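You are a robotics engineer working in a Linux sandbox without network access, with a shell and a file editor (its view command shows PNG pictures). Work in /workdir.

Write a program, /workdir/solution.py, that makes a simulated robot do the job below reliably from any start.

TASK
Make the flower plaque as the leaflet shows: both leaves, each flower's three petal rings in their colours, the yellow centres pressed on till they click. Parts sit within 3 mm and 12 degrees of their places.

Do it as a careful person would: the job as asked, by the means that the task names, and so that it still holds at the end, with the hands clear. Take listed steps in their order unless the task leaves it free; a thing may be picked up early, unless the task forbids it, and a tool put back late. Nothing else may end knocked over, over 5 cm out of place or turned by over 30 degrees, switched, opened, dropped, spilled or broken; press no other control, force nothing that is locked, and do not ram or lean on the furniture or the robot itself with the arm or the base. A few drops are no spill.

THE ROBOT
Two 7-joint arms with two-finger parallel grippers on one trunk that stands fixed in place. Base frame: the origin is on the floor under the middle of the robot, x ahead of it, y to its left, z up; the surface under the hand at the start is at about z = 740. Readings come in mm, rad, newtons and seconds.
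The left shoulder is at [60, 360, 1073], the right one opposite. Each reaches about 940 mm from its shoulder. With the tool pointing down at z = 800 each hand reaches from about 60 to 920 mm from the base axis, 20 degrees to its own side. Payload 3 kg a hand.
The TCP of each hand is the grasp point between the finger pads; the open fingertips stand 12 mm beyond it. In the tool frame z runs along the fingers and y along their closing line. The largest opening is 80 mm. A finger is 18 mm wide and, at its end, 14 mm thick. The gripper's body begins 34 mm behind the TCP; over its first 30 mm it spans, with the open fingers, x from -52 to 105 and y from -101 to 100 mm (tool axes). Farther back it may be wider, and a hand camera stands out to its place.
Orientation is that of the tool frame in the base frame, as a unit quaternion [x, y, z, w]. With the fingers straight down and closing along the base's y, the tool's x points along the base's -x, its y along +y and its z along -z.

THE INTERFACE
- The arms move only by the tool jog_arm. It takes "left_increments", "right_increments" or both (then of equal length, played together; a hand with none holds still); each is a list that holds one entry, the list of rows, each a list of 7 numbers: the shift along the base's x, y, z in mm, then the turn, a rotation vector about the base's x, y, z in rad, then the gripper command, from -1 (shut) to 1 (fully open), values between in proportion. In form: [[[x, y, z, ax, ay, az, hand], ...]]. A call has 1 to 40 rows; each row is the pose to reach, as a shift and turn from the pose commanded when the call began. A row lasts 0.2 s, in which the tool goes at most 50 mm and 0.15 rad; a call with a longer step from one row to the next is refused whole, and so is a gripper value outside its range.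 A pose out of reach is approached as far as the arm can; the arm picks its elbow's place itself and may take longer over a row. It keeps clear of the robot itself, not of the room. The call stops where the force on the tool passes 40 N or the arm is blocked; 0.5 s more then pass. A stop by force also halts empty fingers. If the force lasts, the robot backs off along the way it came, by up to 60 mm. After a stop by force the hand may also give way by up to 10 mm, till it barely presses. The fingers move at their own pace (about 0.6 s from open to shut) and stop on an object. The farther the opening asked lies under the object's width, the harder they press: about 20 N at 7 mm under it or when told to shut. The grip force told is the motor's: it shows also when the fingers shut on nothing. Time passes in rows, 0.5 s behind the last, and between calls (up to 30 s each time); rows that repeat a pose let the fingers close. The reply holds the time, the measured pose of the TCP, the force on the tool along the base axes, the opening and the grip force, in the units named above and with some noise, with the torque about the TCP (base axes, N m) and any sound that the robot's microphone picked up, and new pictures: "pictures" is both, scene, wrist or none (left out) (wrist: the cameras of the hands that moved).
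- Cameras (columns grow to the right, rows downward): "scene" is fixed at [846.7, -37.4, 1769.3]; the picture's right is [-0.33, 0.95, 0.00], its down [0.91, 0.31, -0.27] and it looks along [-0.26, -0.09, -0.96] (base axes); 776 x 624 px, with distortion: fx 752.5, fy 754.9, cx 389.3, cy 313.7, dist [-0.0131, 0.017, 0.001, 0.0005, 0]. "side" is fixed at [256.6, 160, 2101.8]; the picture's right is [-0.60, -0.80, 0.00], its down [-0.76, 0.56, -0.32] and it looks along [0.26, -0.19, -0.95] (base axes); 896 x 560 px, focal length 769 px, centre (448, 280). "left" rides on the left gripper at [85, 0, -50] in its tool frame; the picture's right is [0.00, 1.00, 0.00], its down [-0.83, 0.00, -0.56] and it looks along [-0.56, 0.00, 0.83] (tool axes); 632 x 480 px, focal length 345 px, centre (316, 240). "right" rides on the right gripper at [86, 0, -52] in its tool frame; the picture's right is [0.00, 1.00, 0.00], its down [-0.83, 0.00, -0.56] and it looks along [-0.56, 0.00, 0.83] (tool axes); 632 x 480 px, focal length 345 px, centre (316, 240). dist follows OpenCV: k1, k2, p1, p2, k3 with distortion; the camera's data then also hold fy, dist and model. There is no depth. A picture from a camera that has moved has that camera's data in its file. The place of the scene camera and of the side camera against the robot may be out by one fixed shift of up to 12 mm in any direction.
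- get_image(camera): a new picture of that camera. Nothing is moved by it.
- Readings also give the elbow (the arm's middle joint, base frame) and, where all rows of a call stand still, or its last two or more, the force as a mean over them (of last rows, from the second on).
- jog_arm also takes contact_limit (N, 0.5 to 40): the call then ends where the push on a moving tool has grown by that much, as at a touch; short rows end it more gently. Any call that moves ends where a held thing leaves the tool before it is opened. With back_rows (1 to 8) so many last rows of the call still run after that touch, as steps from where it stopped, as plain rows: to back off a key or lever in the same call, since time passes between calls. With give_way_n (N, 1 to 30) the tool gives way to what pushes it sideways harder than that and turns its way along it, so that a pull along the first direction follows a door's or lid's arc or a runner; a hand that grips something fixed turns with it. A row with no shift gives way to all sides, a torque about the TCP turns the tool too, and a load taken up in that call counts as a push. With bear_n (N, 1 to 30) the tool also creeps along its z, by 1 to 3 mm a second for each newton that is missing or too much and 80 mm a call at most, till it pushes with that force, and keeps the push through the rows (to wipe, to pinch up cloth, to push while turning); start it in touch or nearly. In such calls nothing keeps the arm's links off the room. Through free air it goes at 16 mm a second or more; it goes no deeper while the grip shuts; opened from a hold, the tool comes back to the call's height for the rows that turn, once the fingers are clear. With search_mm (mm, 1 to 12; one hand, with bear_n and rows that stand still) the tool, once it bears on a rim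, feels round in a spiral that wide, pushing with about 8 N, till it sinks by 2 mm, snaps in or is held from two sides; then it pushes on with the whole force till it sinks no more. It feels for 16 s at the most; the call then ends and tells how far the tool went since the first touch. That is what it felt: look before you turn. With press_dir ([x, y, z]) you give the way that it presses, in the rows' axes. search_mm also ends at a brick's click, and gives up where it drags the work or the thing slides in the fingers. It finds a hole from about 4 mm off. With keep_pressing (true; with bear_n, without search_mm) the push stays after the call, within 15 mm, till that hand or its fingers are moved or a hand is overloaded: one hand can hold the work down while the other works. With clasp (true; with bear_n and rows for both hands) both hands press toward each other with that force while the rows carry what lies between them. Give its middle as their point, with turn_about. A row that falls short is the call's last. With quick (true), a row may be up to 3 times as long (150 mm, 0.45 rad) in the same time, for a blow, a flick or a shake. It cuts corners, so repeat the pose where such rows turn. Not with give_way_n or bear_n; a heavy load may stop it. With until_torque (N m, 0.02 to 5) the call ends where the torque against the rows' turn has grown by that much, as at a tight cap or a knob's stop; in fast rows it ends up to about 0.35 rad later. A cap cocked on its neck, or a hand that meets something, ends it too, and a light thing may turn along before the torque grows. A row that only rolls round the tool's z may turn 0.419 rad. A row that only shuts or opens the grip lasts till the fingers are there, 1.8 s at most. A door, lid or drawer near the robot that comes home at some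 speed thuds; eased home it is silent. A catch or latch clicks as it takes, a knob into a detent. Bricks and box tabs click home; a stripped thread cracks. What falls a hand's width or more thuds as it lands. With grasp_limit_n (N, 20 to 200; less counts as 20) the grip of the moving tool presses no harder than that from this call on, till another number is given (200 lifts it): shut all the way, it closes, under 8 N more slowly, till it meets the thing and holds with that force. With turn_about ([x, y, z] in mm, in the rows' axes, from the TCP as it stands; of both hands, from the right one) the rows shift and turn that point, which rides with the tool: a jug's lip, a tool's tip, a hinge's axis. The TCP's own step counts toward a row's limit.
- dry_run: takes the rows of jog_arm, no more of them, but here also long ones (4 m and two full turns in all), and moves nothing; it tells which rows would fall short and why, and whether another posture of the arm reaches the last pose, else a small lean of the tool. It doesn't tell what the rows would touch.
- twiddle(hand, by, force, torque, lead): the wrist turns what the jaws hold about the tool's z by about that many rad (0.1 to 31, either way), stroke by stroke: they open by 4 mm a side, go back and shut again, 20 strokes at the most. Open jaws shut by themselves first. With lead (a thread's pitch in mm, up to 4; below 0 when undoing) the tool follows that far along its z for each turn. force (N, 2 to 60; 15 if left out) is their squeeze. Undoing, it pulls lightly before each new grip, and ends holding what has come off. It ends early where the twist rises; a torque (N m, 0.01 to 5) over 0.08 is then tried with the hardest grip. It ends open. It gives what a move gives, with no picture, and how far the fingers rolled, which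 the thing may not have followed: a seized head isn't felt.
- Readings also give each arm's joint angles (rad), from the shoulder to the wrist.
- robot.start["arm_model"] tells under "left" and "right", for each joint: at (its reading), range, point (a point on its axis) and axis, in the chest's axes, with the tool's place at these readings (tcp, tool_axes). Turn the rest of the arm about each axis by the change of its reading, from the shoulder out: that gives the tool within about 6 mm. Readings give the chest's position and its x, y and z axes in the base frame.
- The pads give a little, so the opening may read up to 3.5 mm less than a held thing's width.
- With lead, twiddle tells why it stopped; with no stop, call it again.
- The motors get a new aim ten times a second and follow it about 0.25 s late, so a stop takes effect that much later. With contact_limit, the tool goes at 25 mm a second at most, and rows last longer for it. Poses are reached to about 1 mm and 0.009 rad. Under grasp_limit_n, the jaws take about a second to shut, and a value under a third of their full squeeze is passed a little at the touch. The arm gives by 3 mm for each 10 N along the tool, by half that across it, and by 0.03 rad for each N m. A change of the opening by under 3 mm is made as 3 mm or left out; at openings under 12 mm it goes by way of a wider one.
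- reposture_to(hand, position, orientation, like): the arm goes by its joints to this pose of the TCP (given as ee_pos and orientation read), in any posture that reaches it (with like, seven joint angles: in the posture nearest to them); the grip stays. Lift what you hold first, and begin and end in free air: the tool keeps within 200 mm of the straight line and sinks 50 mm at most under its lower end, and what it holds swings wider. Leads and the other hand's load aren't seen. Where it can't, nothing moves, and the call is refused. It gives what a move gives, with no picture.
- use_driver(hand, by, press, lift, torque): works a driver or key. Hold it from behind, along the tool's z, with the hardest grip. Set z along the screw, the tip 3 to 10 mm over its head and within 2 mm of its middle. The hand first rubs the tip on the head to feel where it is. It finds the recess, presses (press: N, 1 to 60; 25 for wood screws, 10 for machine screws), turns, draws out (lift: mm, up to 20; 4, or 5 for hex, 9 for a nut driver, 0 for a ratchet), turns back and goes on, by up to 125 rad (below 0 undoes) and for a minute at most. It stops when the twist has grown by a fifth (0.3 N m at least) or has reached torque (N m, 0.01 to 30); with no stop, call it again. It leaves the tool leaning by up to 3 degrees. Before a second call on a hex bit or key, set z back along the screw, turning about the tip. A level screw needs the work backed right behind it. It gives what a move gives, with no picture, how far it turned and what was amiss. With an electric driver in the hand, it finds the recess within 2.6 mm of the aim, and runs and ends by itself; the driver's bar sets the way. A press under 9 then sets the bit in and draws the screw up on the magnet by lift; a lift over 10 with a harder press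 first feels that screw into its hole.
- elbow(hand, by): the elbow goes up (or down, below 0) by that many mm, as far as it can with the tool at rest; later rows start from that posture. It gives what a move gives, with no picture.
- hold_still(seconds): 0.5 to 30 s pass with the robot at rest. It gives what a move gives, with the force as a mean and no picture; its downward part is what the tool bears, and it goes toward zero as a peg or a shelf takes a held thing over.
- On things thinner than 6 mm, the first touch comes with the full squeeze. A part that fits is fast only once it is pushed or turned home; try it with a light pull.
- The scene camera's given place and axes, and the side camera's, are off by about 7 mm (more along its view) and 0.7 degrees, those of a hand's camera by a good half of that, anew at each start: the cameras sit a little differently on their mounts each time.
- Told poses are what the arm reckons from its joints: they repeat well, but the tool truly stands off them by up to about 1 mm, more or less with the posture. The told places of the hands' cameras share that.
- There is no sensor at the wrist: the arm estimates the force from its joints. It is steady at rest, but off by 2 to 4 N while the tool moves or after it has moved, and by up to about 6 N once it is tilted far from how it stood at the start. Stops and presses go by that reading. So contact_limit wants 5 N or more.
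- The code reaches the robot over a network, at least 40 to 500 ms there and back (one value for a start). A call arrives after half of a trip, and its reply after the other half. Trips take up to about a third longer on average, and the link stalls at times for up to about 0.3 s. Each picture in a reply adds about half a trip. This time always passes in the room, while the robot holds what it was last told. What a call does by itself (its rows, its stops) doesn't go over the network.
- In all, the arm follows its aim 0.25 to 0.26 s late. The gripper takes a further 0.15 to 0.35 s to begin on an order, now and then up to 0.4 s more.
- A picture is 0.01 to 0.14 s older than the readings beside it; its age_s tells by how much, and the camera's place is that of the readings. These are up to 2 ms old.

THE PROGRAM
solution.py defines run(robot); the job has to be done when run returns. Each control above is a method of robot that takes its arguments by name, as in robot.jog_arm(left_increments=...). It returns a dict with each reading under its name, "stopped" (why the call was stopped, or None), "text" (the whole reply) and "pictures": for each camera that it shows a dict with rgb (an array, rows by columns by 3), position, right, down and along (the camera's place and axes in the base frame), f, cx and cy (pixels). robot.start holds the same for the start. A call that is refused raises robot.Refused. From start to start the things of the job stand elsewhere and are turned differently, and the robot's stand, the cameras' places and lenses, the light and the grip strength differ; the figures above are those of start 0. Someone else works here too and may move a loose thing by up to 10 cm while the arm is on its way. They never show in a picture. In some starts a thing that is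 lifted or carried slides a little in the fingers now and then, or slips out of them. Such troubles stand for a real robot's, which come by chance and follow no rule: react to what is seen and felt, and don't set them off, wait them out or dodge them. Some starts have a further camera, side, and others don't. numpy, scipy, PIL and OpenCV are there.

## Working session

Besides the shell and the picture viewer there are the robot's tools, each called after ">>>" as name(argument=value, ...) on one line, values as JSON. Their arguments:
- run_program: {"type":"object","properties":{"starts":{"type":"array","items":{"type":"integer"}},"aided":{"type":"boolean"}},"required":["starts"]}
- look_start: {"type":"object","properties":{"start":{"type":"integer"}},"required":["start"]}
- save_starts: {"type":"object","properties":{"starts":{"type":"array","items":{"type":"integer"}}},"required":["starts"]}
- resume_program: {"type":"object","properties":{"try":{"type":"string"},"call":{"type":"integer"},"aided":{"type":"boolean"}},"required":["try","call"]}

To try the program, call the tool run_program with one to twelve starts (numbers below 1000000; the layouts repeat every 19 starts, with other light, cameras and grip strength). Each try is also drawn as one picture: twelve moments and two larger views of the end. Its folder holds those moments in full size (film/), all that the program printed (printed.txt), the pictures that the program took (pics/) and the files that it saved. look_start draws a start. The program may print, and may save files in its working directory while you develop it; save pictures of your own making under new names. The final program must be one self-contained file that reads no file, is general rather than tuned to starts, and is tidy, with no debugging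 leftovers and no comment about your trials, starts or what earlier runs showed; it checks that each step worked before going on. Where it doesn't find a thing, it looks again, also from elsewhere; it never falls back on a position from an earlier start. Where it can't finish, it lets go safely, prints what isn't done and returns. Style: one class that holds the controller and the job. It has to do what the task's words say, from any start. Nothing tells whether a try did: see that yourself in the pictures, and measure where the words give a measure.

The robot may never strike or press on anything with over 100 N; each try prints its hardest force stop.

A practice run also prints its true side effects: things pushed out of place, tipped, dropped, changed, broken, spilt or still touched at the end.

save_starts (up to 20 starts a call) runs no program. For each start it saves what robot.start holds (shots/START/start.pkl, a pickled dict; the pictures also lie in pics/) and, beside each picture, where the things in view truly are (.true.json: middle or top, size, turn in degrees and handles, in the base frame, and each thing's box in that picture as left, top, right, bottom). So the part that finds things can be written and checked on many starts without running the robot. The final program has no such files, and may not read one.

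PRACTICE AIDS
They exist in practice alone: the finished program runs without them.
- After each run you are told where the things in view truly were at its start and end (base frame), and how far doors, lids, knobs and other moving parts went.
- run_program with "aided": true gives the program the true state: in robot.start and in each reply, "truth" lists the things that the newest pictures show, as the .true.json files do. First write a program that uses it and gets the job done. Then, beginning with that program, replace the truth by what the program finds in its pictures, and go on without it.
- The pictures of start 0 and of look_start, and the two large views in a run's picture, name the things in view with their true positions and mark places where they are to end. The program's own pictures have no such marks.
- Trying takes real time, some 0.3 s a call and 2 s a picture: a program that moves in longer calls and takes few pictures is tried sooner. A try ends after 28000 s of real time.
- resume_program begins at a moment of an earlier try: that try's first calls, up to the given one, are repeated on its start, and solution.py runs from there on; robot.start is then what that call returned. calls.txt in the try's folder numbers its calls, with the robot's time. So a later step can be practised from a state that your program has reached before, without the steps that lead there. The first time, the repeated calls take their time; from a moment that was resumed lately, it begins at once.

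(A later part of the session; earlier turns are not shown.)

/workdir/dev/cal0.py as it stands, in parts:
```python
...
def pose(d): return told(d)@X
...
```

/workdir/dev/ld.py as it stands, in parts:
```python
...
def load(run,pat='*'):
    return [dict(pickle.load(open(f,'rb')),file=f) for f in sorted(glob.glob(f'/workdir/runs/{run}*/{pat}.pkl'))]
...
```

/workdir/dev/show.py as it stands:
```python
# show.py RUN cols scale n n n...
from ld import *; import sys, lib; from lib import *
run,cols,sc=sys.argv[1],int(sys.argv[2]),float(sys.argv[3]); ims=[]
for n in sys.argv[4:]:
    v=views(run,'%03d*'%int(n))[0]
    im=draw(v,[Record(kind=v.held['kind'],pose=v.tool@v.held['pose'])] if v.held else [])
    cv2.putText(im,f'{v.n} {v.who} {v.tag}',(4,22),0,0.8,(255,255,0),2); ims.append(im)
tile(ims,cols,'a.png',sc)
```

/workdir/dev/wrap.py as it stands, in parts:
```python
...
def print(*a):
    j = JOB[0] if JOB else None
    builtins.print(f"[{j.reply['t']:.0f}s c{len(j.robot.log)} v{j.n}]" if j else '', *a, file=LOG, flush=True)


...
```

```bash
cd /workdir/dev; cat > ev.sh <<'E'
#!/bin/sh
# notable events of the runs with this prefix
for d in /workdir/runs/$1*; do echo "---- $(basename $d)"; grep -v -e elbow -e survey -e '  plaque' -e calib -e 'heard: snap' -e truth-est -e 'dropped on purpose' $d/log.txt | grep -e '!' -e ': ' -e 'set down' -e 'aim [^0]' -e 'aim 0 [^0]' -e 'made' -e 'Error' $3 | grep -v 'contact \[\]' | sed 's/ (right hand)//;s/  */ /g;s/; the commanded pose.*//' | cut -c1-130 | head -${2:-25}; done
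E
./ev.sh 013_start3 14 "-e inspect -e grasp"; ./ev.sh 013_start4 20 "-e inspect -e grasp"; ./ev.sh 013_start0 50 "-e grasp"
```

```text
---- 013_start3
[113s c28 v21] inspect leaf None [ 767.78 -185.4 757.09] yaw -94.1 tilt 0.0 m 0.96 nv 1
[113s c28 v21] grasp right cost 2.2 direct True room 6.8 jaws 44 lean 0 rel 0 wrist -153 spare 9
[138s c37 v22] ! DROP [14.27 77.71 31.81]
[152s c42 v24] inspect None
[155s c43 v25] inspect leaf None [ 755.67 -164.91 757.09] yaw -60.7 tilt 0.0 m 0.95 nv 1
[155s c43 v25] grasp right cost 16.6 direct True room 0.9 jaws 38 lean 0 rel 0 wrist -121 spare 41
[177s c52 v26] ! DROP [24.06 85.82 33.91]
[184s c56 v27] inspect leaf None [ 756.23 -165.27 757.09] yaw -59.5 tilt 0.0 m 0.98 nv 1
[184s c56 v27] grasp right cost 14.3 direct True room 0.9 jaws 38 lean 0 rel 0 wrist -120 spare 42
[208s c67 v28] ! DROP [-48.08 28.74 31.41]
[226s c73 v31] inspect leaf None [695.62 -79.62 766.1 ] yaw 70.7 tilt 20.2 m 0.92 nv 2
[226s c73 v31] leaf 1 off its place [-1.53 -2.5 5.08] -4.1 tilt 20.2 m 0.92 ! BAD
[226s c73 v31] grasp right cost 18.3 direct False room 3.4 jaws 80 lean 1 rel 20 wrist 92 spare 70
[238s c78 v32] set down at [ 767.75 -185.46 756.79] tilt 0 lean 20
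---- 013_start4
[106s c28 v21] inspect leaf None [ 818.02 -183.81 757.43] yaw -94.2 tilt 0.0 m 0.95 nv 1
[106s c28 v21] grasp right cost 2.2 direct True room 5.1 jaws 44 lean 0 rel 0 wrist -153 spare 9
[131s c37 v22] ! DROP [-17.86 53.11 31.37]
[143s c42 v24] inspect leaf None [ 781.92 -123.84 757.5 ] yaw -2.3 tilt 15.5 m 0.92 nv 2
[143s c42 v24] grasp right cost 7.1 direct False room 3.6 jaws 44 lean 0 rel 15 wrist 115 spare 40
[154s c47 v25] set down at [ 817.66 -183.82 757.13] tilt 0 lean 15
[166s c51 v25] ! DROP [ 57.18 105.05 30.77]
[175s c55 v26] inspect leaf None [ 817.09 -180.8 757.43] yaw 94.7 tilt 0.0 m 0.92 nv 1
[175s c55 v26] grasp right cost 1.0 direct True room 6.8 jaws 44 lean 0 rel 0 wrist 37 spare 23
[195s c64 v27] ! DROP [-49.08 28.91 30.87]
[200s c68 v27] ! ['right hand out of reach, approached as far as the arm can: row 11 (row 11: the arm is stretched; short by 7.0 m
[212s c70 v30] inspect leaf None [745.05 -77.89 766.44] yaw 75.4 tilt 21.5 m 0.87 nv 2
[212s c70 v30] leaf 1 off its place [-2.61 -2.25 5.08] 0.5 tilt 21.5 m 0.87 ! BAD
[212s c70 v30] ! no grasp [-50.7 32.06 6.01]
[226s c75 v30] ! dragged by [0.75 3.29 0. ]
[226s c76 v30] ! ['right hand out of reach, approached as far as the arm can: row 11 (row 11: the arm is stretched; short by 7.0 m
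[247s c81 v34] inspect leaf None [747.02 -74.12 766.23] yaw 75.6 tilt 19.7 m 0.80 nv 3
[247s c81 v34] leaf 1 off its place [ 1.33 -3.35 4.86] 0.8 tilt 19.7 m 0.80 ! BAD
[247s c81 v34] grasp right cost 19.1 direct False room 3.2 jaws 74 lean 1 rel 20 wrist 98 spare 58
[260s c87 v35] set down at [ 817.66 -183.82 757.13] tilt 0 lean 20
---- 013_start0
[115s c27 v21] grasp right cost 2.2 direct True room 5.1 jaws 44 lean 0 rel 0 wrist -153 spare 9
[141s c36 v22] ! DROP [ 9.34 74.16 31.25]
[167s c44 v26] grasp right cost 19.5 direct True room 0.9 jaws 44 lean 16 rel 5 wrist -113 spare 49
[189s c55 v27] ! DROP [ 5.54 74.16 31.05]
[206s c61 v29] grasp right cost 21.1 direct True room 0.9 jaws 38 lean 10 rel 5 wrist -100 spare 62
[236s c75 v30] ! DROP [ 1.34 71.75 30.25]
[250s c80 v32] grasp right cost 17.0 direct True room 0.7 jaws 38 lean 5 rel 0 wrist -94 spare 68
[281s c96 v33] ! DROP [ 0.05 68.95 35.45]
[304s c103 v37] grasp right cost 12.6 direct True room 1.3 jaws 44 lean 5 rel 0 wrist -95 spare 67
[344s c122 v41] grasp right cost 0.1 direct True room 7.0 jaws 44 lean 0 rel 0 wrist 26 spare 36
[366s c130 v42] ! DROP [ 22.41 -31.62 41.85]
[384s c136 v45] grasp right cost 16.3 direct True room 0.9 jaws 44 lean 0 rel 0 wrist 46 spare 116
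[404s c146 v46] ! DROP [ 13.62 -32.63 41.75]
[418s c151 v48] grasp right cost 16.6 direct True room 0.9 jaws 44 lean 0 rel 0 wrist -135 spare 27
[441s c164 v49] ! row 3: the held thing left the tool [] [644.5, -134.3, 789.5] [-0.4, 0.3, -0.5] 22.4
[442s c164 v49] leaf 2: it is not between the fingers
[455s c169 v51] grasp right cost 16.8 direct True room 0.9 jaws 44 lean 0 rel 0 wrist 43 spare 119
[479s c182 v52] ! row 2: the held thing left the tool [] [646.6, -133.4, 787.8] [1.1, 0.1, -0.4] 22.4
[480s c182 v52] leaf 2: it is not between the fingers
[494s c187 v54] grasp right cost 27.3 direct False room 0.9 jaws 80 lean 0 rel 0 wrist -55 spare 107
[515s c199 v55] leaf 2: it is not between the fingers
[526s c204 v57] grasp right cost 15.7 direct True room 0.9 jaws 44 lean 0 rel 0 wrist 14 spare 148
[548s c214 v58] ! DROP [ 25.51 -26.81 33.15]
[567s c220 v61] grasp right cost 22.7 direct False room 1.1 jaws 44 lean 4 rel 12 wrist 22 spare 140
[588s c231 v62] set down at [768.04 -75.11 759.42] tilt 12 lean 0
[594s c234 v62] ! DROP [-44.21 105.48 41.65]
[602s c238 v63] grasp right cost 0.0 direct True room 7.0 jaws 44 lean 0 rel 0 wrist 22 spare 39
```

```bash
cd /workdir/dev; ./ev.sh 013_start3 24 "-e inspect -e grasp" | tail -10; ./ev.sh 013_start4 34 "-e inspect -e grasp" | tail -14;  python3 show.py 013_start3 3 0.62 33 34 35; cp a.png m1.png; python3 show.py 013_start4 3 0.62 36 37 38; python3 -c "
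import cv2,numpy as np; cv2.imwrite('a.png',np.vstack([cv2.imread('m1.png'),cv2.imread('a.png')]))"
```

```text
[244s c81 v32] ! DROP [ 55.14 101.15 41.71]
[257s c86 v34] inspect None
[268s c88 v36] inspect leaf None [ 744.02 -152.94 754.03] yaw 79.8 tilt 24.2 m 0.94 nv 2
[268s c88 v36] ! no grasp [22.51 81.24 -6.06]
[268s c88 v36] leaf 1: there is no room or reach to take it
[278s c91 v38] inspect leaf None [ 744.2 -153.17 753.87] yaw 79.7 tilt 24.4 m 0.91 nv 2
[278s c91 v38] ! no grasp [22.74 81.42 -6.22]
[278s c91 v38] leaf 1: there is no room or reach to take it
[290s c95 v40] inspect leaf None [ 744.17 -152.84 754.48] yaw 79.8 tilt 24.7 m 0.95 nv 2
[290s c95 v40] ! no grasp [22.4 81.38 -5.61]
[263s c89 v35] ! DROP [-35.73 44.16 46.37]
[267s c93 v35] ! ['right hand out of reach, approached as far as the arm can: row 20 (row 20: the arm is stretched; short by 5.0 m
[273s c94 v35] ! ['right hand out of reach, approached as far as the arm can: row 1 (row 1: the arm is stretched; short by 3.0 mm 
[281s c96 v38] inspect None
[288s c98 v40] inspect leaf None [747.39 -74.52 766.43] yaw 75.7 tilt 17.5 m 0.84 nv 2
[288s c98 v40] leaf 1 off its place [ 1.27 -3.97 5.04] 0.9 tilt 17.5 m 0.84 ! BAD
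[288s c98 v40] grasp right cost 17.6 direct False room 3.6 jaws 80 lean 0 rel 18 wrist 98 spare 58
[299s c103 v41] set down at [ 817.66 -183.82 757.13] tilt 0 lean 18
[299s c104 v41] ! row 10: the held thing left the tool [] [814.7, -183.6, 795.6] [2.0, 0.8, -1.7] 59.2
[302s c104 v41] leaf 1: the right arm was stopped on its way: stopped in row 10: the held thing left the tool
[317s c110 v43] inspect leaf None [ 826.66 -185.85 753.14] yaw 171.7 tilt 16.8 m 0.89 nv 2
[317s c110 v43] ! no grasp [ 57. 114.01 -7.29]
[317s c110 v43] leaf 1: there is no room or reach to take it
[331s c114 v45] inspect leaf None [ 826.67 -185.7 753.33] yaw 171.6 tilt 17.6 m 0.84 nv 2
```

View /workdir/dev/a.png

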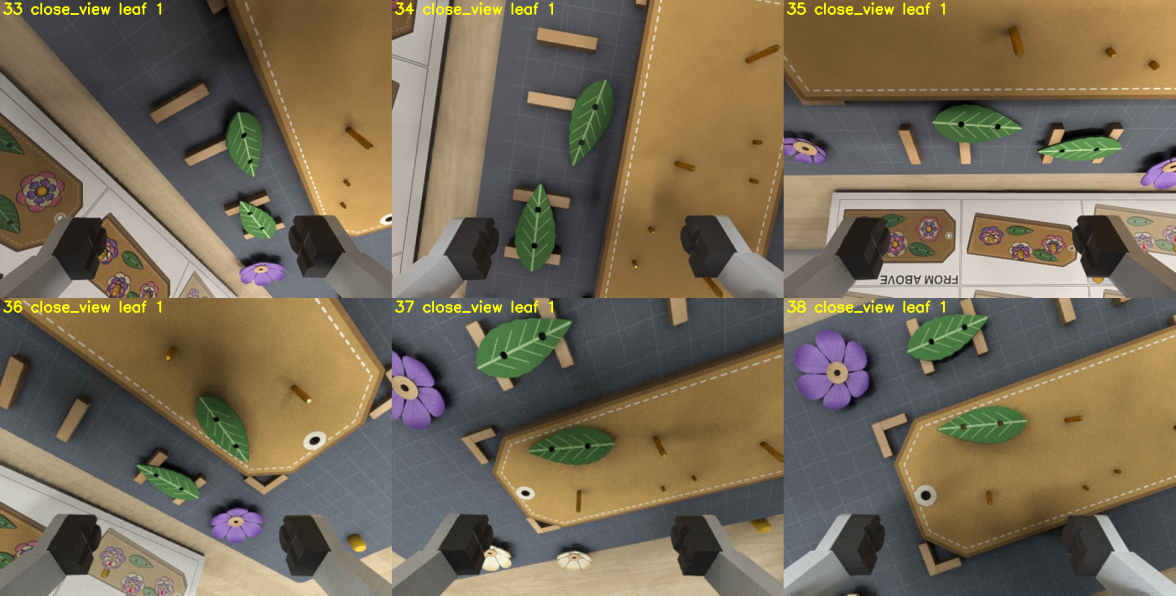

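```bash
cd /workdir/dev; sed -n '/c151 v48/,/c214 v58/p' /workdir/runs/013_start0/log.txt | grep -v elbow | cut -c1-170; python3 - <<'E'
import pickle
L=pickle.load(open('/workdir/runs/013_start0/calls.pkl','rb'))
for m in list(range(153,165))+list(range(171,182)):
    r=L[m][2]; t=[t for t in r.get('truth') or [] if 'leaf' in t['name']]
    print(m+1,r['t'],r['right_ee_pos'],r['right_ft_force'],r['right_opening'],r['right_gripper_force'],[(x['centre'],x['tilt']) for x in t][:1])
E
for s in 14 16 1; do ./ev.sh 013_start$s/ 100 | grep -v -e DROP -e 'set down' | head -12; done
```

```text
[418s c151 v48]   inspect leaf None [ 646.61 -137.95  760.75] yaw 111.2 tilt 0.0 m 0.88 nv 1
[418s c151 v48]   grasp right cost 16.6 direct True room 0.9 jaws 44 lean 0 rel 0 wrist -135 spare 27
[441s c164 v49]     ! row 3 (right hand): the held thing left the tool [] [644.5, -134.3, 789.5] [-0.4, 0.3, -0.5] 22.4
[442s c164 v49] leaf 2: it is not between the fingers
[455s c169 v51]   inspect leaf None [ 647.97 -137.01  760.75] yaw 108.7 tilt 0.0 m 0.91 nv 1
[455s c169 v51]   grasp right cost 16.8 direct True room 0.9 jaws 44 lean 0 rel 0 wrist 43 spare 119
[479s c182 v52]     ! row 2 (right hand): the held thing left the tool [] [646.6, -133.4, 787.8] [1.1, 0.1, -0.4] 22.4
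[480s c182 v52] leaf 2: it is not between the fingers
[494s c187 v54]   inspect leaf None [ 648.25 -139.45  760.75] yaw 100.6 tilt 0.0 m 0.89 nv 1
[494s c187 v54]   grasp right cost 27.3 direct False room 0.9 jaws 80 lean 0 rel 0 wrist -55 spare 107
[515s c199 v55] leaf 2: it is not between the fingers
[526s c204 v57]   inspect leaf None [ 654.11 -138.47  760.75] yaw 78.7 tilt 0.0 m 0.84 nv 1
[526s c204 v57]   grasp right cost 15.7 direct True room 0.9 jaws 44 lean 0 rel 0 wrist 14 spare 148
[533s c207 v58]     ! row 11 (right hand): contact [] [652.4, -148.7, 772.3] [0.8, 0.4, 0.6] 44.0
[542s c211 v58]   picked 27.2 9.8
[548s c214 v58]   ! DROP [ 25.51 -26.81  33.15]
154 427.4 [645.3, -133.4, 772.0] [0.0, -0.5, 3.3] 44.0 0.1 [([647.0, -138.0, 761.0], 0)]
155 428.7 [645.3, -133.4, 772.0] [0.0, -0.5, 3.3] 44.0 0.1 [([647.0, -138.0, 761.0], 0)]
156 430.1 [645.3, -133.4, 772.0] [0.0, -0.5, 3.4] 44.0 0.1 [([647.0, -138.0, 761.0], 0)]
157 431.6 [645.3, -133.4, 772.0] [0.1, -0.4, 3.4] 44.0 0.0 [([647.0, -138.0, 761.0], 0)]
158 433.0 [644.8, -133.8, 772.0] [-0.1, -0.2, 2.7] 44.0 0.2 [([647.0, -138.0, 761.0], 0)]
159 434.4 [644.8, -133.8, 772.0] [0.0, -0.1, 2.4] 44.0 0.0 [([647.0, -138.0, 761.0], 0)]
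160 435.8 [644.8, -133.8, 772.1] [0.6, -0.2, 0.2] 44.0 0.1 [([647.0, -138.0, 761.0], 0)]
161 437.2 [644.8, -133.7, 772.1] [0.8, -0.3, -0.1] 44.0 0.1 [([647.0, -138.0, 761.0], 0)]
162 438.6 [644.7, -133.8, 773.2] [0.6, -0.2, -0.7] 44.0 0.1 [([647.0, -138.0, 761.0], 0)]
163 441.0 [644.6, -133.9, 773.4] [-0.4, -0.8, 2.0] 27.2 10.0 [([646.0, -138.0, 761.0], 0)]
164 442.4 [644.5, -134.3, 789.5] [-0.4, 0.3, -0.5] 22.4 0.2 [([648.0, -137.0, 761.0], 0)]
165 444.6 [644.6, -134.1, 789.5] [-0.2, 0.4, -0.5] 31.6 0.0 [([648.0, -137.0, 761.0], 0)]
172 465.6 [647.3, -132.9, 772.0] [-0.6, -0.8, 4.7] 44.4 1.0 [([648.0, -137.0, 761.0], 0)]
173 467.0 [647.3, -132.9, 772.0] [-0.6, -0.9, 4.7] 44.4 0.6 [([648.0, -137.0, 761.0], 0)]
174 468.4 [647.3, -132.9, 772.0] [-0.7, -0.9, 4.5] 44.4 0.8 [([648.0, -137.0, 761.0], 0)]
175 469.8 [647.0, -133.0, 772.1] [0.1, -0.1, 3.2] 44.0 0.6 [([648.0, -137.0, 761.0], 0)]
176 471.2 [647.0, -133.0, 772.1] [0.1, -0.2, 2.9] 44.0 0.3 [([648.0, -137.0, 761.0], 0)]
177 472.6 [646.9, -133.1, 772.1] [0.6, 0.0, 0.5] 44.0 0.0 [([648.0, -137.0, 761.0], 0)]
178 474.0 [646.9, -133.0, 772.1] [0.4, 0.1, 0.2] 44.0 0.4 [([648.0, -137.0, 761.0], 0)]
179 475.4 [647.0, -133.1, 772.1] [0.5, 0.0, 0.1] 44.0 0.1 [([648.0, -137.0, 761.0], 0)]
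180 476.8 [646.9, -133.2, 773.2] [0.4, -0.3, 0.1] 44.0 0.0 [([648.0, -137.0, 761.0], 0)]
181 479.0 [646.6, -133.4, 773.0] [0.2, -1.5, 0.1] 27.2 9.5 [([648.0, -137.0, 761.0], 0)]
182 480.3 [646.6, -133.4, 787.8] [1.1, 0.1, -0.4] 22.4 0.1 [([648.0, -139.0, 761.0], 0)]
---- calls.pkl
---- calls.txt
---- film
---- film.png
---- log.txt
---- pics
---- printed.txt
---- solution.py
---- v000_find_plaque.pkl
---- v001_find_plaque.pkl
---- v002_calibrate.pkl
---- v003_calibrate.pkl
---- calls.pkl
---- calls.txt
---- film
---- film.png
---- log.txt
---- pics
---- printed.txt
---- solution.py
---- v000_find_plaque.pkl
---- v001_find_plaque.pkl
---- v002_calibrate.pkl
---- v003_calibrate.pkl
---- calls.pkl
---- calls.txt
---- film
---- film.png
---- log.txt
---- pics
---- printed.txt
---- solution.py
---- v000_find_plaque.pkl
---- v001_find_plaque.pkl
---- v002_calibrate.pkl
---- v003_calibrate.pklgrep: /workdir/runs/013_start14/calls.pkl/log.txt: Not a directory
grep: /workdir/runs/013_start14/calls.txt/log.txt: Not a directory
grep: /workdir/runs/013_start14/film/log.txt: No such file or directory
grep: /workdir/runs/013_start14/film.png/log.txt: Not a directory
grep: /workdir/runs/013_start14/log.txt/log.txt: Not a directory
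grep: /workdir/runs/013_start14/pics/log.txt: No such file or directory
grep: /workdir/runs/013_start14/printed.txt/log.txt: Not a directory
grep: /workdir/runs/013_start14/solution.py/log.txt: Not a directory
grep: /workdir/runs/013_start14/v000_find_plaque.pkl/log.txt: Not a directory
grep: /workdir/runs/013_start14/v001_find_plaque.pkl/log.txt: Not a directory
grep: /workdir/runs/013_start14/v002_calibrate.pkl/log.txt: Not a directory
grep: /workdir/runs/013_start14/v003_calibrate.pkl/log.txt: Not a directory
grep: /workdir/runs/013_start14/v004_calibrate.pkl/log.txt: Not a directory
grep: /workdir/runs/013_start14/v005_calibrate.pkl/log.txt: Not a directory
grep: /workdir/runs/013_start14/v006_calibrate.pkl/log.txt: Not a directory
grep: /workdir/runs/013_start14/v007_calibrate.pkl/log.txt: Not a directory
grep: /workdir/runs/013_start14/v008_calibrate.pkl/log.txt: Not a directory
grep: /workdir/runs/013_start14/v009_calibrate.pkl/log.txt: Not a directory
grep: /workdir/runs/013_start14/v010_calibrate.pkl/log.txt: Not a directory
grep: /workdir/runs/013_start14/v011_calibrate.pkl/log.txt: Not a directory
grep: /workdir/runs/013_start14/v012_custom.pkl/log.txt: Not a directory
grep: /workdir/runs/013_start14/v013_custom.pkl/log.txt: Not a directory
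grep: /workdir/runs/013_start14/v014_custom.pkl/log.txt: Not a directory
grep: /workdir/runs/013_start14/v015_custom.pkl/log.txt: Not a directory
grep: /workdir/runs/013_start14/v016_custom.pkl/log.txt: Not a directory
grep: /workdir/runs/013_start14/v017_custom.pkl/log.txt: Not a directory
grep: /workdir/runs/013_start14/v018_custom.pkl/log.txt: Not a directory
grep: /workdir/runs/013_start14/v019_custom.pkl/log.txt: Not a directory
grep: /workdir/runs/013_start14/v020_close_view.pkl/log.txt: Not a directory
grep: /workdir/runs/013_start14/v021_pick.pkl/log.txt: Not a directory
grep: /workdir/runs/013_start14/v022_close_view.pkl/log.txt: Not a directory
grep: /workdir/runs/013_start14/v023_close_view.pkl/log.txt: Not a directory
grep: /workdir/runs/013_start14/v024_close_view.pkl/log.txt: Not a directory
grep: /workdir/runs/013_start14/v025_close_view.pkl/log.txt: Not a directory
grep: /workdir/runs/013_start14/v026_close_view.pkl/log.txt: Not a directory
grep: /workdir/runs/013_start14/v027_close_view.pkl/log.txt: Not a directory
grep: /workdir/runs/013_start14/v028_close_view.pkl/log.txt: Not a directory
grep: /workdir/runs/013_start14/v029_close_view.pkl/log.txt: Not a directory
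grep: /workdir/runs/013_start14/v030_close_view.pkl/log.txt: Not a directory
grep: /workdir/runs/013_start14/v031_pick.pkl/log.txt: Not a directory
grep: /workdir/runs/013_start14/v032_look_at_plaque.pkl/log.txt: Not a directory
grep: /workdir/runs/013_start14/v033_close_view.pkl/log.txt: Not a directory
grep: /workdir/runs/013_start14/v034_close_view.pkl/log.txt: Not a directory
grep: /workdir/runs/013_start14/v035_pick.pkl/log.txt: Not a directory
grep: /workdir/runs/013_start14/v036_close_view.pkl/log.txt: Not a directory
grep: /workdir/runs/013_start14/v037_close_view.pkl/log.txt: Not a directory
grep: /workdir/runs/013_start14/v038_close_view.pkl/log.txt: Not a directory
grep: /workdir/runs/013_start14/v039_close_view.pkl/log.txt: Not a directory
grep: /workdir/runs/013_start14/v040_pick.pkl/log.txt: Not a directory
grep: /workdir/runs/013_start14/v041_look_at_plaque.pkl/log.txt: Not a directory
grep: /workdir/runs/013_start14/v042_close_view.pkl/log.txt: Not a directory
grep: /workdir/runs/013_start14/v043_close_view.pkl/log.txt: Not a directory
grep: /workdir/runs/013_start14/v044_pick.pkl/log.txt: Not a directory
grep: /workdir/runs/013_start14/v045_close_view.pkl/log.txt: Not a directory
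grep: /workdir/runs/013_start14/v046_pick.pkl/log.txt: Not a directory
grep: /workdir/runs/013_start14/v047_insert.pkl/log.txt: Not a directory
grep: /workdir/runs/013_start14/v048_place.pkl/log.txt: Not a directory
grep: /workdir/runs/013_start14/v049_close_view.pkl/log.txt: Not a directory
grep: /workdir/runs/013_start14/v050_pick.pkl/log.txt: Not a directory
grep: /workdir/runs/013_start14/v051_look_at_plaque.pkl/log.txt: Not a directory
grep: /workdir/runs/013_start14/v052_close_view.pkl/log.txt: Not a directory
grep: /workdir/runs/013_start14/v053_close_view.pkl/log.txt: Not a directory
grep: /workdir/runs/013_start14/v054_pick.pkl/log.txt: Not a directory
grep: /workdir/runs/013_start14/v055_close_view.pkl/log.txt: Not a directory
grep: /workdir/runs/013_start14/v056_pick.pkl/log.txt: Not a directory
grep: /workdir/runs/013_start14/v057_close_view.pkl/log.txt: Not a directory
grep: /workdir/runs/013_start14/v058_pick.pkl/log.txt: Not a directory
grep: /workdir/runs/013_start14/v059_look_at_plaque.pkl/log.txt: Not a directory
grep: /workdir/runs/013_start14/v060_close_view.pkl/log.txt: Not a directory
grep: /workdir/runs/013_start14/v061_close_view.pkl/log.txt: Not a directory
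grep: /workdir/runs/013_start14/v062_close_view.pkl/log.txt: Not a directory
grep: /workdir/runs/013_start14/v063_pick.pkl/log.txt: Not a directory
grep: /workdir/runs/013_start14/v064_insert.pkl/log.txt: Not a directory
grep: /workdir/runs/013_start14/v065_place.pkl/log.txt: Not a directory
grep: /workdir/runs/013_start16/calls.pkl/log.txt: Not a directory
grep: /workdir/runs/013_start16/calls.txt/log.txt: Not a directory
grep: /workdir/runs/013_start16/film/log.txt: No such file or directory
grep: /workdir/runs/013_start16/film.png/log.txt: Not a directory
grep: /workdir/runs/013_start16/log.txt/log.txt: Not a directory
grep: /workdir/runs/013_start16/pics/log.txt: No such file or directory
grep: /workdir/runs/013_start16/printed.txt/log.txt: Not a directory
grep: /workdir/runs/013_start16/solution.py/log.txt: Not a directory
grep: /workdir/runs/013_start16/v000_find_plaque.pkl/log.txt: Not a directory
grep: /workdir/runs/013_start16/v001_find_plaque.pkl/log.txt: Not a directory
grep: /workdir/runs/013_start16/v002_calibrate.pkl/log.txt: Not a directory
grep: /workdir/runs/013_start16/v003_calibrate.pkl/log.txt: Not a directory
grep: /workdir/runs/013_start16/v004_calibrate.pkl/log.txt: Not a directory
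grep: /workdir/runs/013_start16/v005_calibrate.pkl/log.txt: Not a directory
grep: /workdir/runs/013_start16/v006_calibrate.pkl/log.txt: Not a directory
grep: /workdir/runs/013_start16/v007_calibrate.pkl/log.txt: Not a directory
grep: /workdir/runs/013_start16/v008_calibrate.pkl/log.txt: Not a directory
grep: /workdir/runs/013_start16/v009_calibrate.pkl/log.txt: Not a directory
grep: /workdir/runs/013_start16/v010_calibrate.pkl/log.txt: Not a directory
grep: /workdir/runs/013_start16/v011_calibrate.pkl/log.txt: Not a directory
grep: /workdir/runs/013_start16/v012_custom.pkl/log.txt: Not a directory
grep: /workdir/runs/013_start16/v013_custom.pkl/log.txt: Not a directory
grep: /workdir/runs/013_start16/v014_custom.pkl/log.txt: Not a directory
grep: /workdir/runs/013_start16/v015_custom.pkl/log.txt: Not a directory
grep: /workdir/runs/013_start16/v016_custom.pkl/log.txt: Not a directory
grep: /workdir/runs/013_start16/v017_custom.pkl/log.txt: Not a directory
grep: /workdir/runs/013_start16/v018_custom.pkl/log.txt: Not a directory
grep: /workdir/runs/013_start16/v019_custom.pkl/log.txt: Not a directory
grep: /workdir/runs/013_start16/v020_close_view.pkl/log.txt: Not a directory
grep: /workdir/runs/013_start16/v021_pick.pkl/log.txt: Not a directory
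grep: /workdir/runs/013_start16/v022_close_view.pkl/log.txt: Not a directory
grep: /workdir/runs/013_start16/v023_pick.pkl/log.txt: Not a directory
grep: /workdir/runs/013_start16/v024_close_view.pkl/log.txt: Not a directory
grep: /workdir/runs/013_start16/v025_pick.pkl/log.txt: Not a directory
grep: /workdir/runs/013_start16/v026_look_at_plaque.pkl/log.txt: Not a directory
grep: /workdir/runs/013_start16/v027_close_view.pkl/log.txt: Not a directory
grep: /workdir/runs/013_start16/v028_pick.pkl/log.txt: Not a directory
grep: /workdir/runs/013_start16/v029_close_view.pkl/log.txt: Not a directory
grep: /workdir/runs/013_start16/v030_close_view.pkl/log.txt: Not a directory
grep: /workdir/runs/013_start16/v031_close_view.pkl/log.txt: Not a directory
grep: /workdir/runs/013_start16/v032_close_view.pkl/log.txt: Not a directory
grep: /workdir/runs/013_start16/v033_pick.pkl/log.txt: Not a directory
grep: /workdir/runs/013_start16/v034_close_view.pkl/log.txt: Not a directory
grep: /workdir/runs/013_start16/v035_close_view.pkl/log.txt: Not a directory
grep: /workdir/runs/013_start16/v036_close_view.pkl/log.txt: Not a directory
grep: /workdir/runs/013_start16/v037_pick.pkl/log.txt: Not a directory
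grep: /workdir/runs/013_start16/v038_look_at_plaque.pkl/log.txt: Not a directory
grep: /workdir/runs/013_start16/v039_close_view.pkl/log.txt: Not a directory
grep: /workdir/runs/013_start16/v040_close_view.pkl/log.txt: Not a directory
grep: /workdir/runs/013_start16/v041_pick.pkl/log.txt: Not a directory
grep: /workdir/runs/013_start16/v042_close_view.pkl/log.txt: Not a directory
grep: /workdir/runs/013_start16/v043_pick.pkl/log.txt: Not a directory
grep: /workdir/runs/013_start16/v044_close_view.pkl/log.txt: Not a directory
grep: /workdir/runs/013_start16/v045_pick.pkl/log.txt: Not a directory
grep: /workdir/runs/013_start16/v046_look_at_plaque.pkl/log.txt: Not a directory
grep: /workdir/runs/013_start16/v047_close_view.pkl/log.txt: Not a directory
grep: /workdir/runs/013_start16/v048_pick.pkl/log.txt: Not a directory
grep: /workdir/runs/013_start16/v049_look_at_plaque.pkl/log.txt: Not a directory
grep: /workdir/runs/013_start16/v050_close_view.pkl/log.txt: Not a directory
grep: /workdir/runs/013_start16/v051_pick.pkl/log.txt: Not a directory
grep: /workdir/runs/013_start16/v052_look_at_plaque.pkl/log.txt: Not a directory
grep: /workdir/runs/013_start16/v053_close_view.pkl/log.txt: Not a directory
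grep: /workdir/runs/013_start16/v054_close_view.pkl/log.txt: Not a directory
grep: /workdir/runs/013_start16/v055_close_view.pkl/log.txt: Not a directory
grep: /workdir/runs/013_start16/v056_pick.pkl/log.txt: Not a directory
grep: /workdir/runs/013_start16/v057_close_view.pkl/log.txt: Not a directory
grep: /workdir/runs/013_start16/v058_pick.pkl/log.txt: Not a directory
grep: /workdir/runs/013_start16/v059_insert.pkl/log.txt: Not a directory
grep: /workdir/runs/013_start16/v060_place.pkl/log.txt: Not a directory
grep: /workdir/runs/013_start1/calls.pkl/log.txt: Not a directory
grep: /workdir/runs/013_start1/calls.txt/log.txt: Not a directory
grep: /workdir/runs/013_start1/film/log.txt: No such file or directory
grep: /workdir/runs/013_start1/film.png/log.txt: Not a directory
grep: /workdir/runs/013_start1/log.txt/log.txt: Not a directory
grep: /workdir/runs/013_start1/pics/log.txt: No such file or directory
grep: /workdir/runs/013_start1/printed.txt/log.txt: Not a directory
grep: /workdir/runs/013_start1/solution.py/log.txt: Not a directory
grep: /workdir/runs/013_start1/v000_find_plaque.pkl/log.txt: Not a directory
grep: /workdir/runs/013_start1/v001_find_plaque.pkl/log.txt: Not a directory
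grep: /workdir/runs/013_start1/v002_calibrate.pkl/log.txt: Not a directory
grep: /workdir/runs/013_start1/v003_calibrate.pkl/log.txt: Not a directory
grep: /workdir/runs/013_start1/v004_calibrate.pkl/log.txt: Not a directory
grep: /workdir/runs/013_start1/v005_calibrate.pkl/log.txt: Not a directory
grep: /workdir/runs/013_start1/v006_calibrate.pkl/log.txt: Not a directory
grep: /workdir/runs/013_start1/v007_calibrate.pkl/log.txt: Not a directory
grep: /workdir/runs/013_start1/v008_calibrate.pkl/log.txt: Not a directory
grep: /workdir/runs/013_start1/v009_calibrate.pkl/log.txt: Not a directory
grep: /workdir/runs/013_start1/v010_calibrate.pkl/log.txt: Not a directory
grep: /workdir/runs/013_start1/v011_calibrate.pkl/log.txt: Not a directory
grep: /workdir/runs/013_start1/v012_custom.pkl/log.txt: Not a directory
grep: /workdir/runs/013_start1/v013_custom.pkl/log.txt: Not a directory
grep: /workdir/runs/013_start1/v014_custom.pkl/log.txt: Not a directory
grep: /workdir/runs/013_start1/v015_custom.pkl/log.txt: Not a directory
grep: /workdir/runs/013_start1/v016_custom.pkl/log.txt: Not a directory
grep: /workdir/runs/013_start1/v017_custom.pkl/log.txt: Not a directory
grep: /workdir/runs/013_start1/v018_custom.pkl/log.txt: Not a directory
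grep: /workdir/runs/013_start1/v019_custom.pkl/log.txt: Not a directory
grep: /workdir/runs/013_start1/v020_close_view.pkl/log.txt: Not a directory
grep: /workdir/runs/013_start1/v021_pick.pkl/log.txt: Not a directory
grep: /workdir/runs/013_start1/v022_close_view.pkl/log.txt: Not a directory
grep: /workdir/runs/013_start1/v023_close_view.pkl/log.txt: Not a directory
grep: /workdir/runs/013_start1/v024_pick.pkl/log.txt: Not a directory
grep: /workdir/runs/013_start1/v025_look_at_plaque.pkl/log.txt: Not a directory
grep: /workdir/runs/013_start1/v026_close_view.pkl/log.txt: Not a directory
grep: /workdir/runs/013_start1/v027_pick.pkl/log.txt: Not a directory
grep: /workdir/runs/013_start1/v028_close_view.pkl/log.txt: Not a directory
grep: /workdir/runs/013_start1/v029_pick.pkl/log.txt: Not a directory
grep: /workdir/runs/013_start1/v030_look_at_plaque.pkl/log.txt: Not a directory
grep: /workdir/runs/013_start1/v031_close_view.pkl/log.txt: Not a directory
grep: /workdir/runs/013_start1/v032_close_view.pkl/log.txt: Not a directory
grep: /workdir/runs/013_start1/v033_pick.pkl/log.txt: Not a directory
grep: /workdir/runs/013_start1/v034_close_view.pkl/log.txt: Not a directory
grep: /workdir/runs/013_start1/v035_pick.pkl/log.txt: Not a directory
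grep: /workdir/runs/013_start1/v036_insert.pkl/log.txt: Not a directory
grep: /workdir/runs/013_start1/v037_place.pkl/log.txt: Not a directory
grep: /workdir/runs/013_start1/v038_close_view.pkl/log.txt: Not a directory
grep: /workdir/runs/013_start1/v039_pick.pkl/log.txt: Not a directory
grep: /workdir/runs/013_start1/v040_look_at_plaque.pkl/log.txt: Not a directory
grep: /workdir/runs/013_start1/v041_close_view.pkl/log.txt: Not a directory
grep: /workdir/runs/013_start1/v042_pick.pkl/log.txt: Not a directory
grep: /workdir/runs/013_start1/v043_close_view.pkl/log.txt: Not a directory
grep: /workdir/runs/013_start1/v044_close_view.pkl/log.txt: Not a directory
grep: /workdir/runs/013_start1/v045_close_view.pkl/log.txt: Not a directory
grep: /workdir/runs/013_start1/v046_pick.pkl/log.txt: Not a directory
grep: /workdir/runs/013_start1/v047_close_view.pkl/log.txt: Not a directory
grep: /workdir/runs/013_start1/v048_pick.pkl/log.txt: Not a directory
grep: /workdir/runs/013_start1/v049_look_at_plaque.pkl/log.txt: Not a directory
grep: /workdir/runs/013_start1/v050_close_view.pkl/log.txt: Not a directory
grep: /workdir/runs/013_start1/v051_pick.pkl/log.txt: Not a directory
grep: /workdir/runs/013_start1/v052_look_at_plaque.pkl/log.txt: Not a directory
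grep: /workdir/runs/013_start1/v053_close_view.pkl/log.txt: Not a directory
grep: /workdir/runs/013_start1/v054_pick.pkl/log.txt: Not a directory
grep: /workdir/runs/013_start1/v055_look_at_plaque.pkl/log.txt: Not a directory
grep: /workdir/runs/013_start1/v056_close_view.pkl/log.txt: Not a directory
grep: /workdir/runs/013_start1/v057_pick.pkl/log.txt: Not a directory
grep: /workdir/runs/013_start1/v058_insert.pkl/log.txt: Not a directory
grep: /workdir/runs/013_start1/v059_insert.pkl/log.txt: Not a directory
grep: /workdir/runs/013_start1/v060_insert.pkl/log.txt: Not a directory
grep: /workdir/runs/013_start1/v061_place.pkl/log.txt: Not a directory
```

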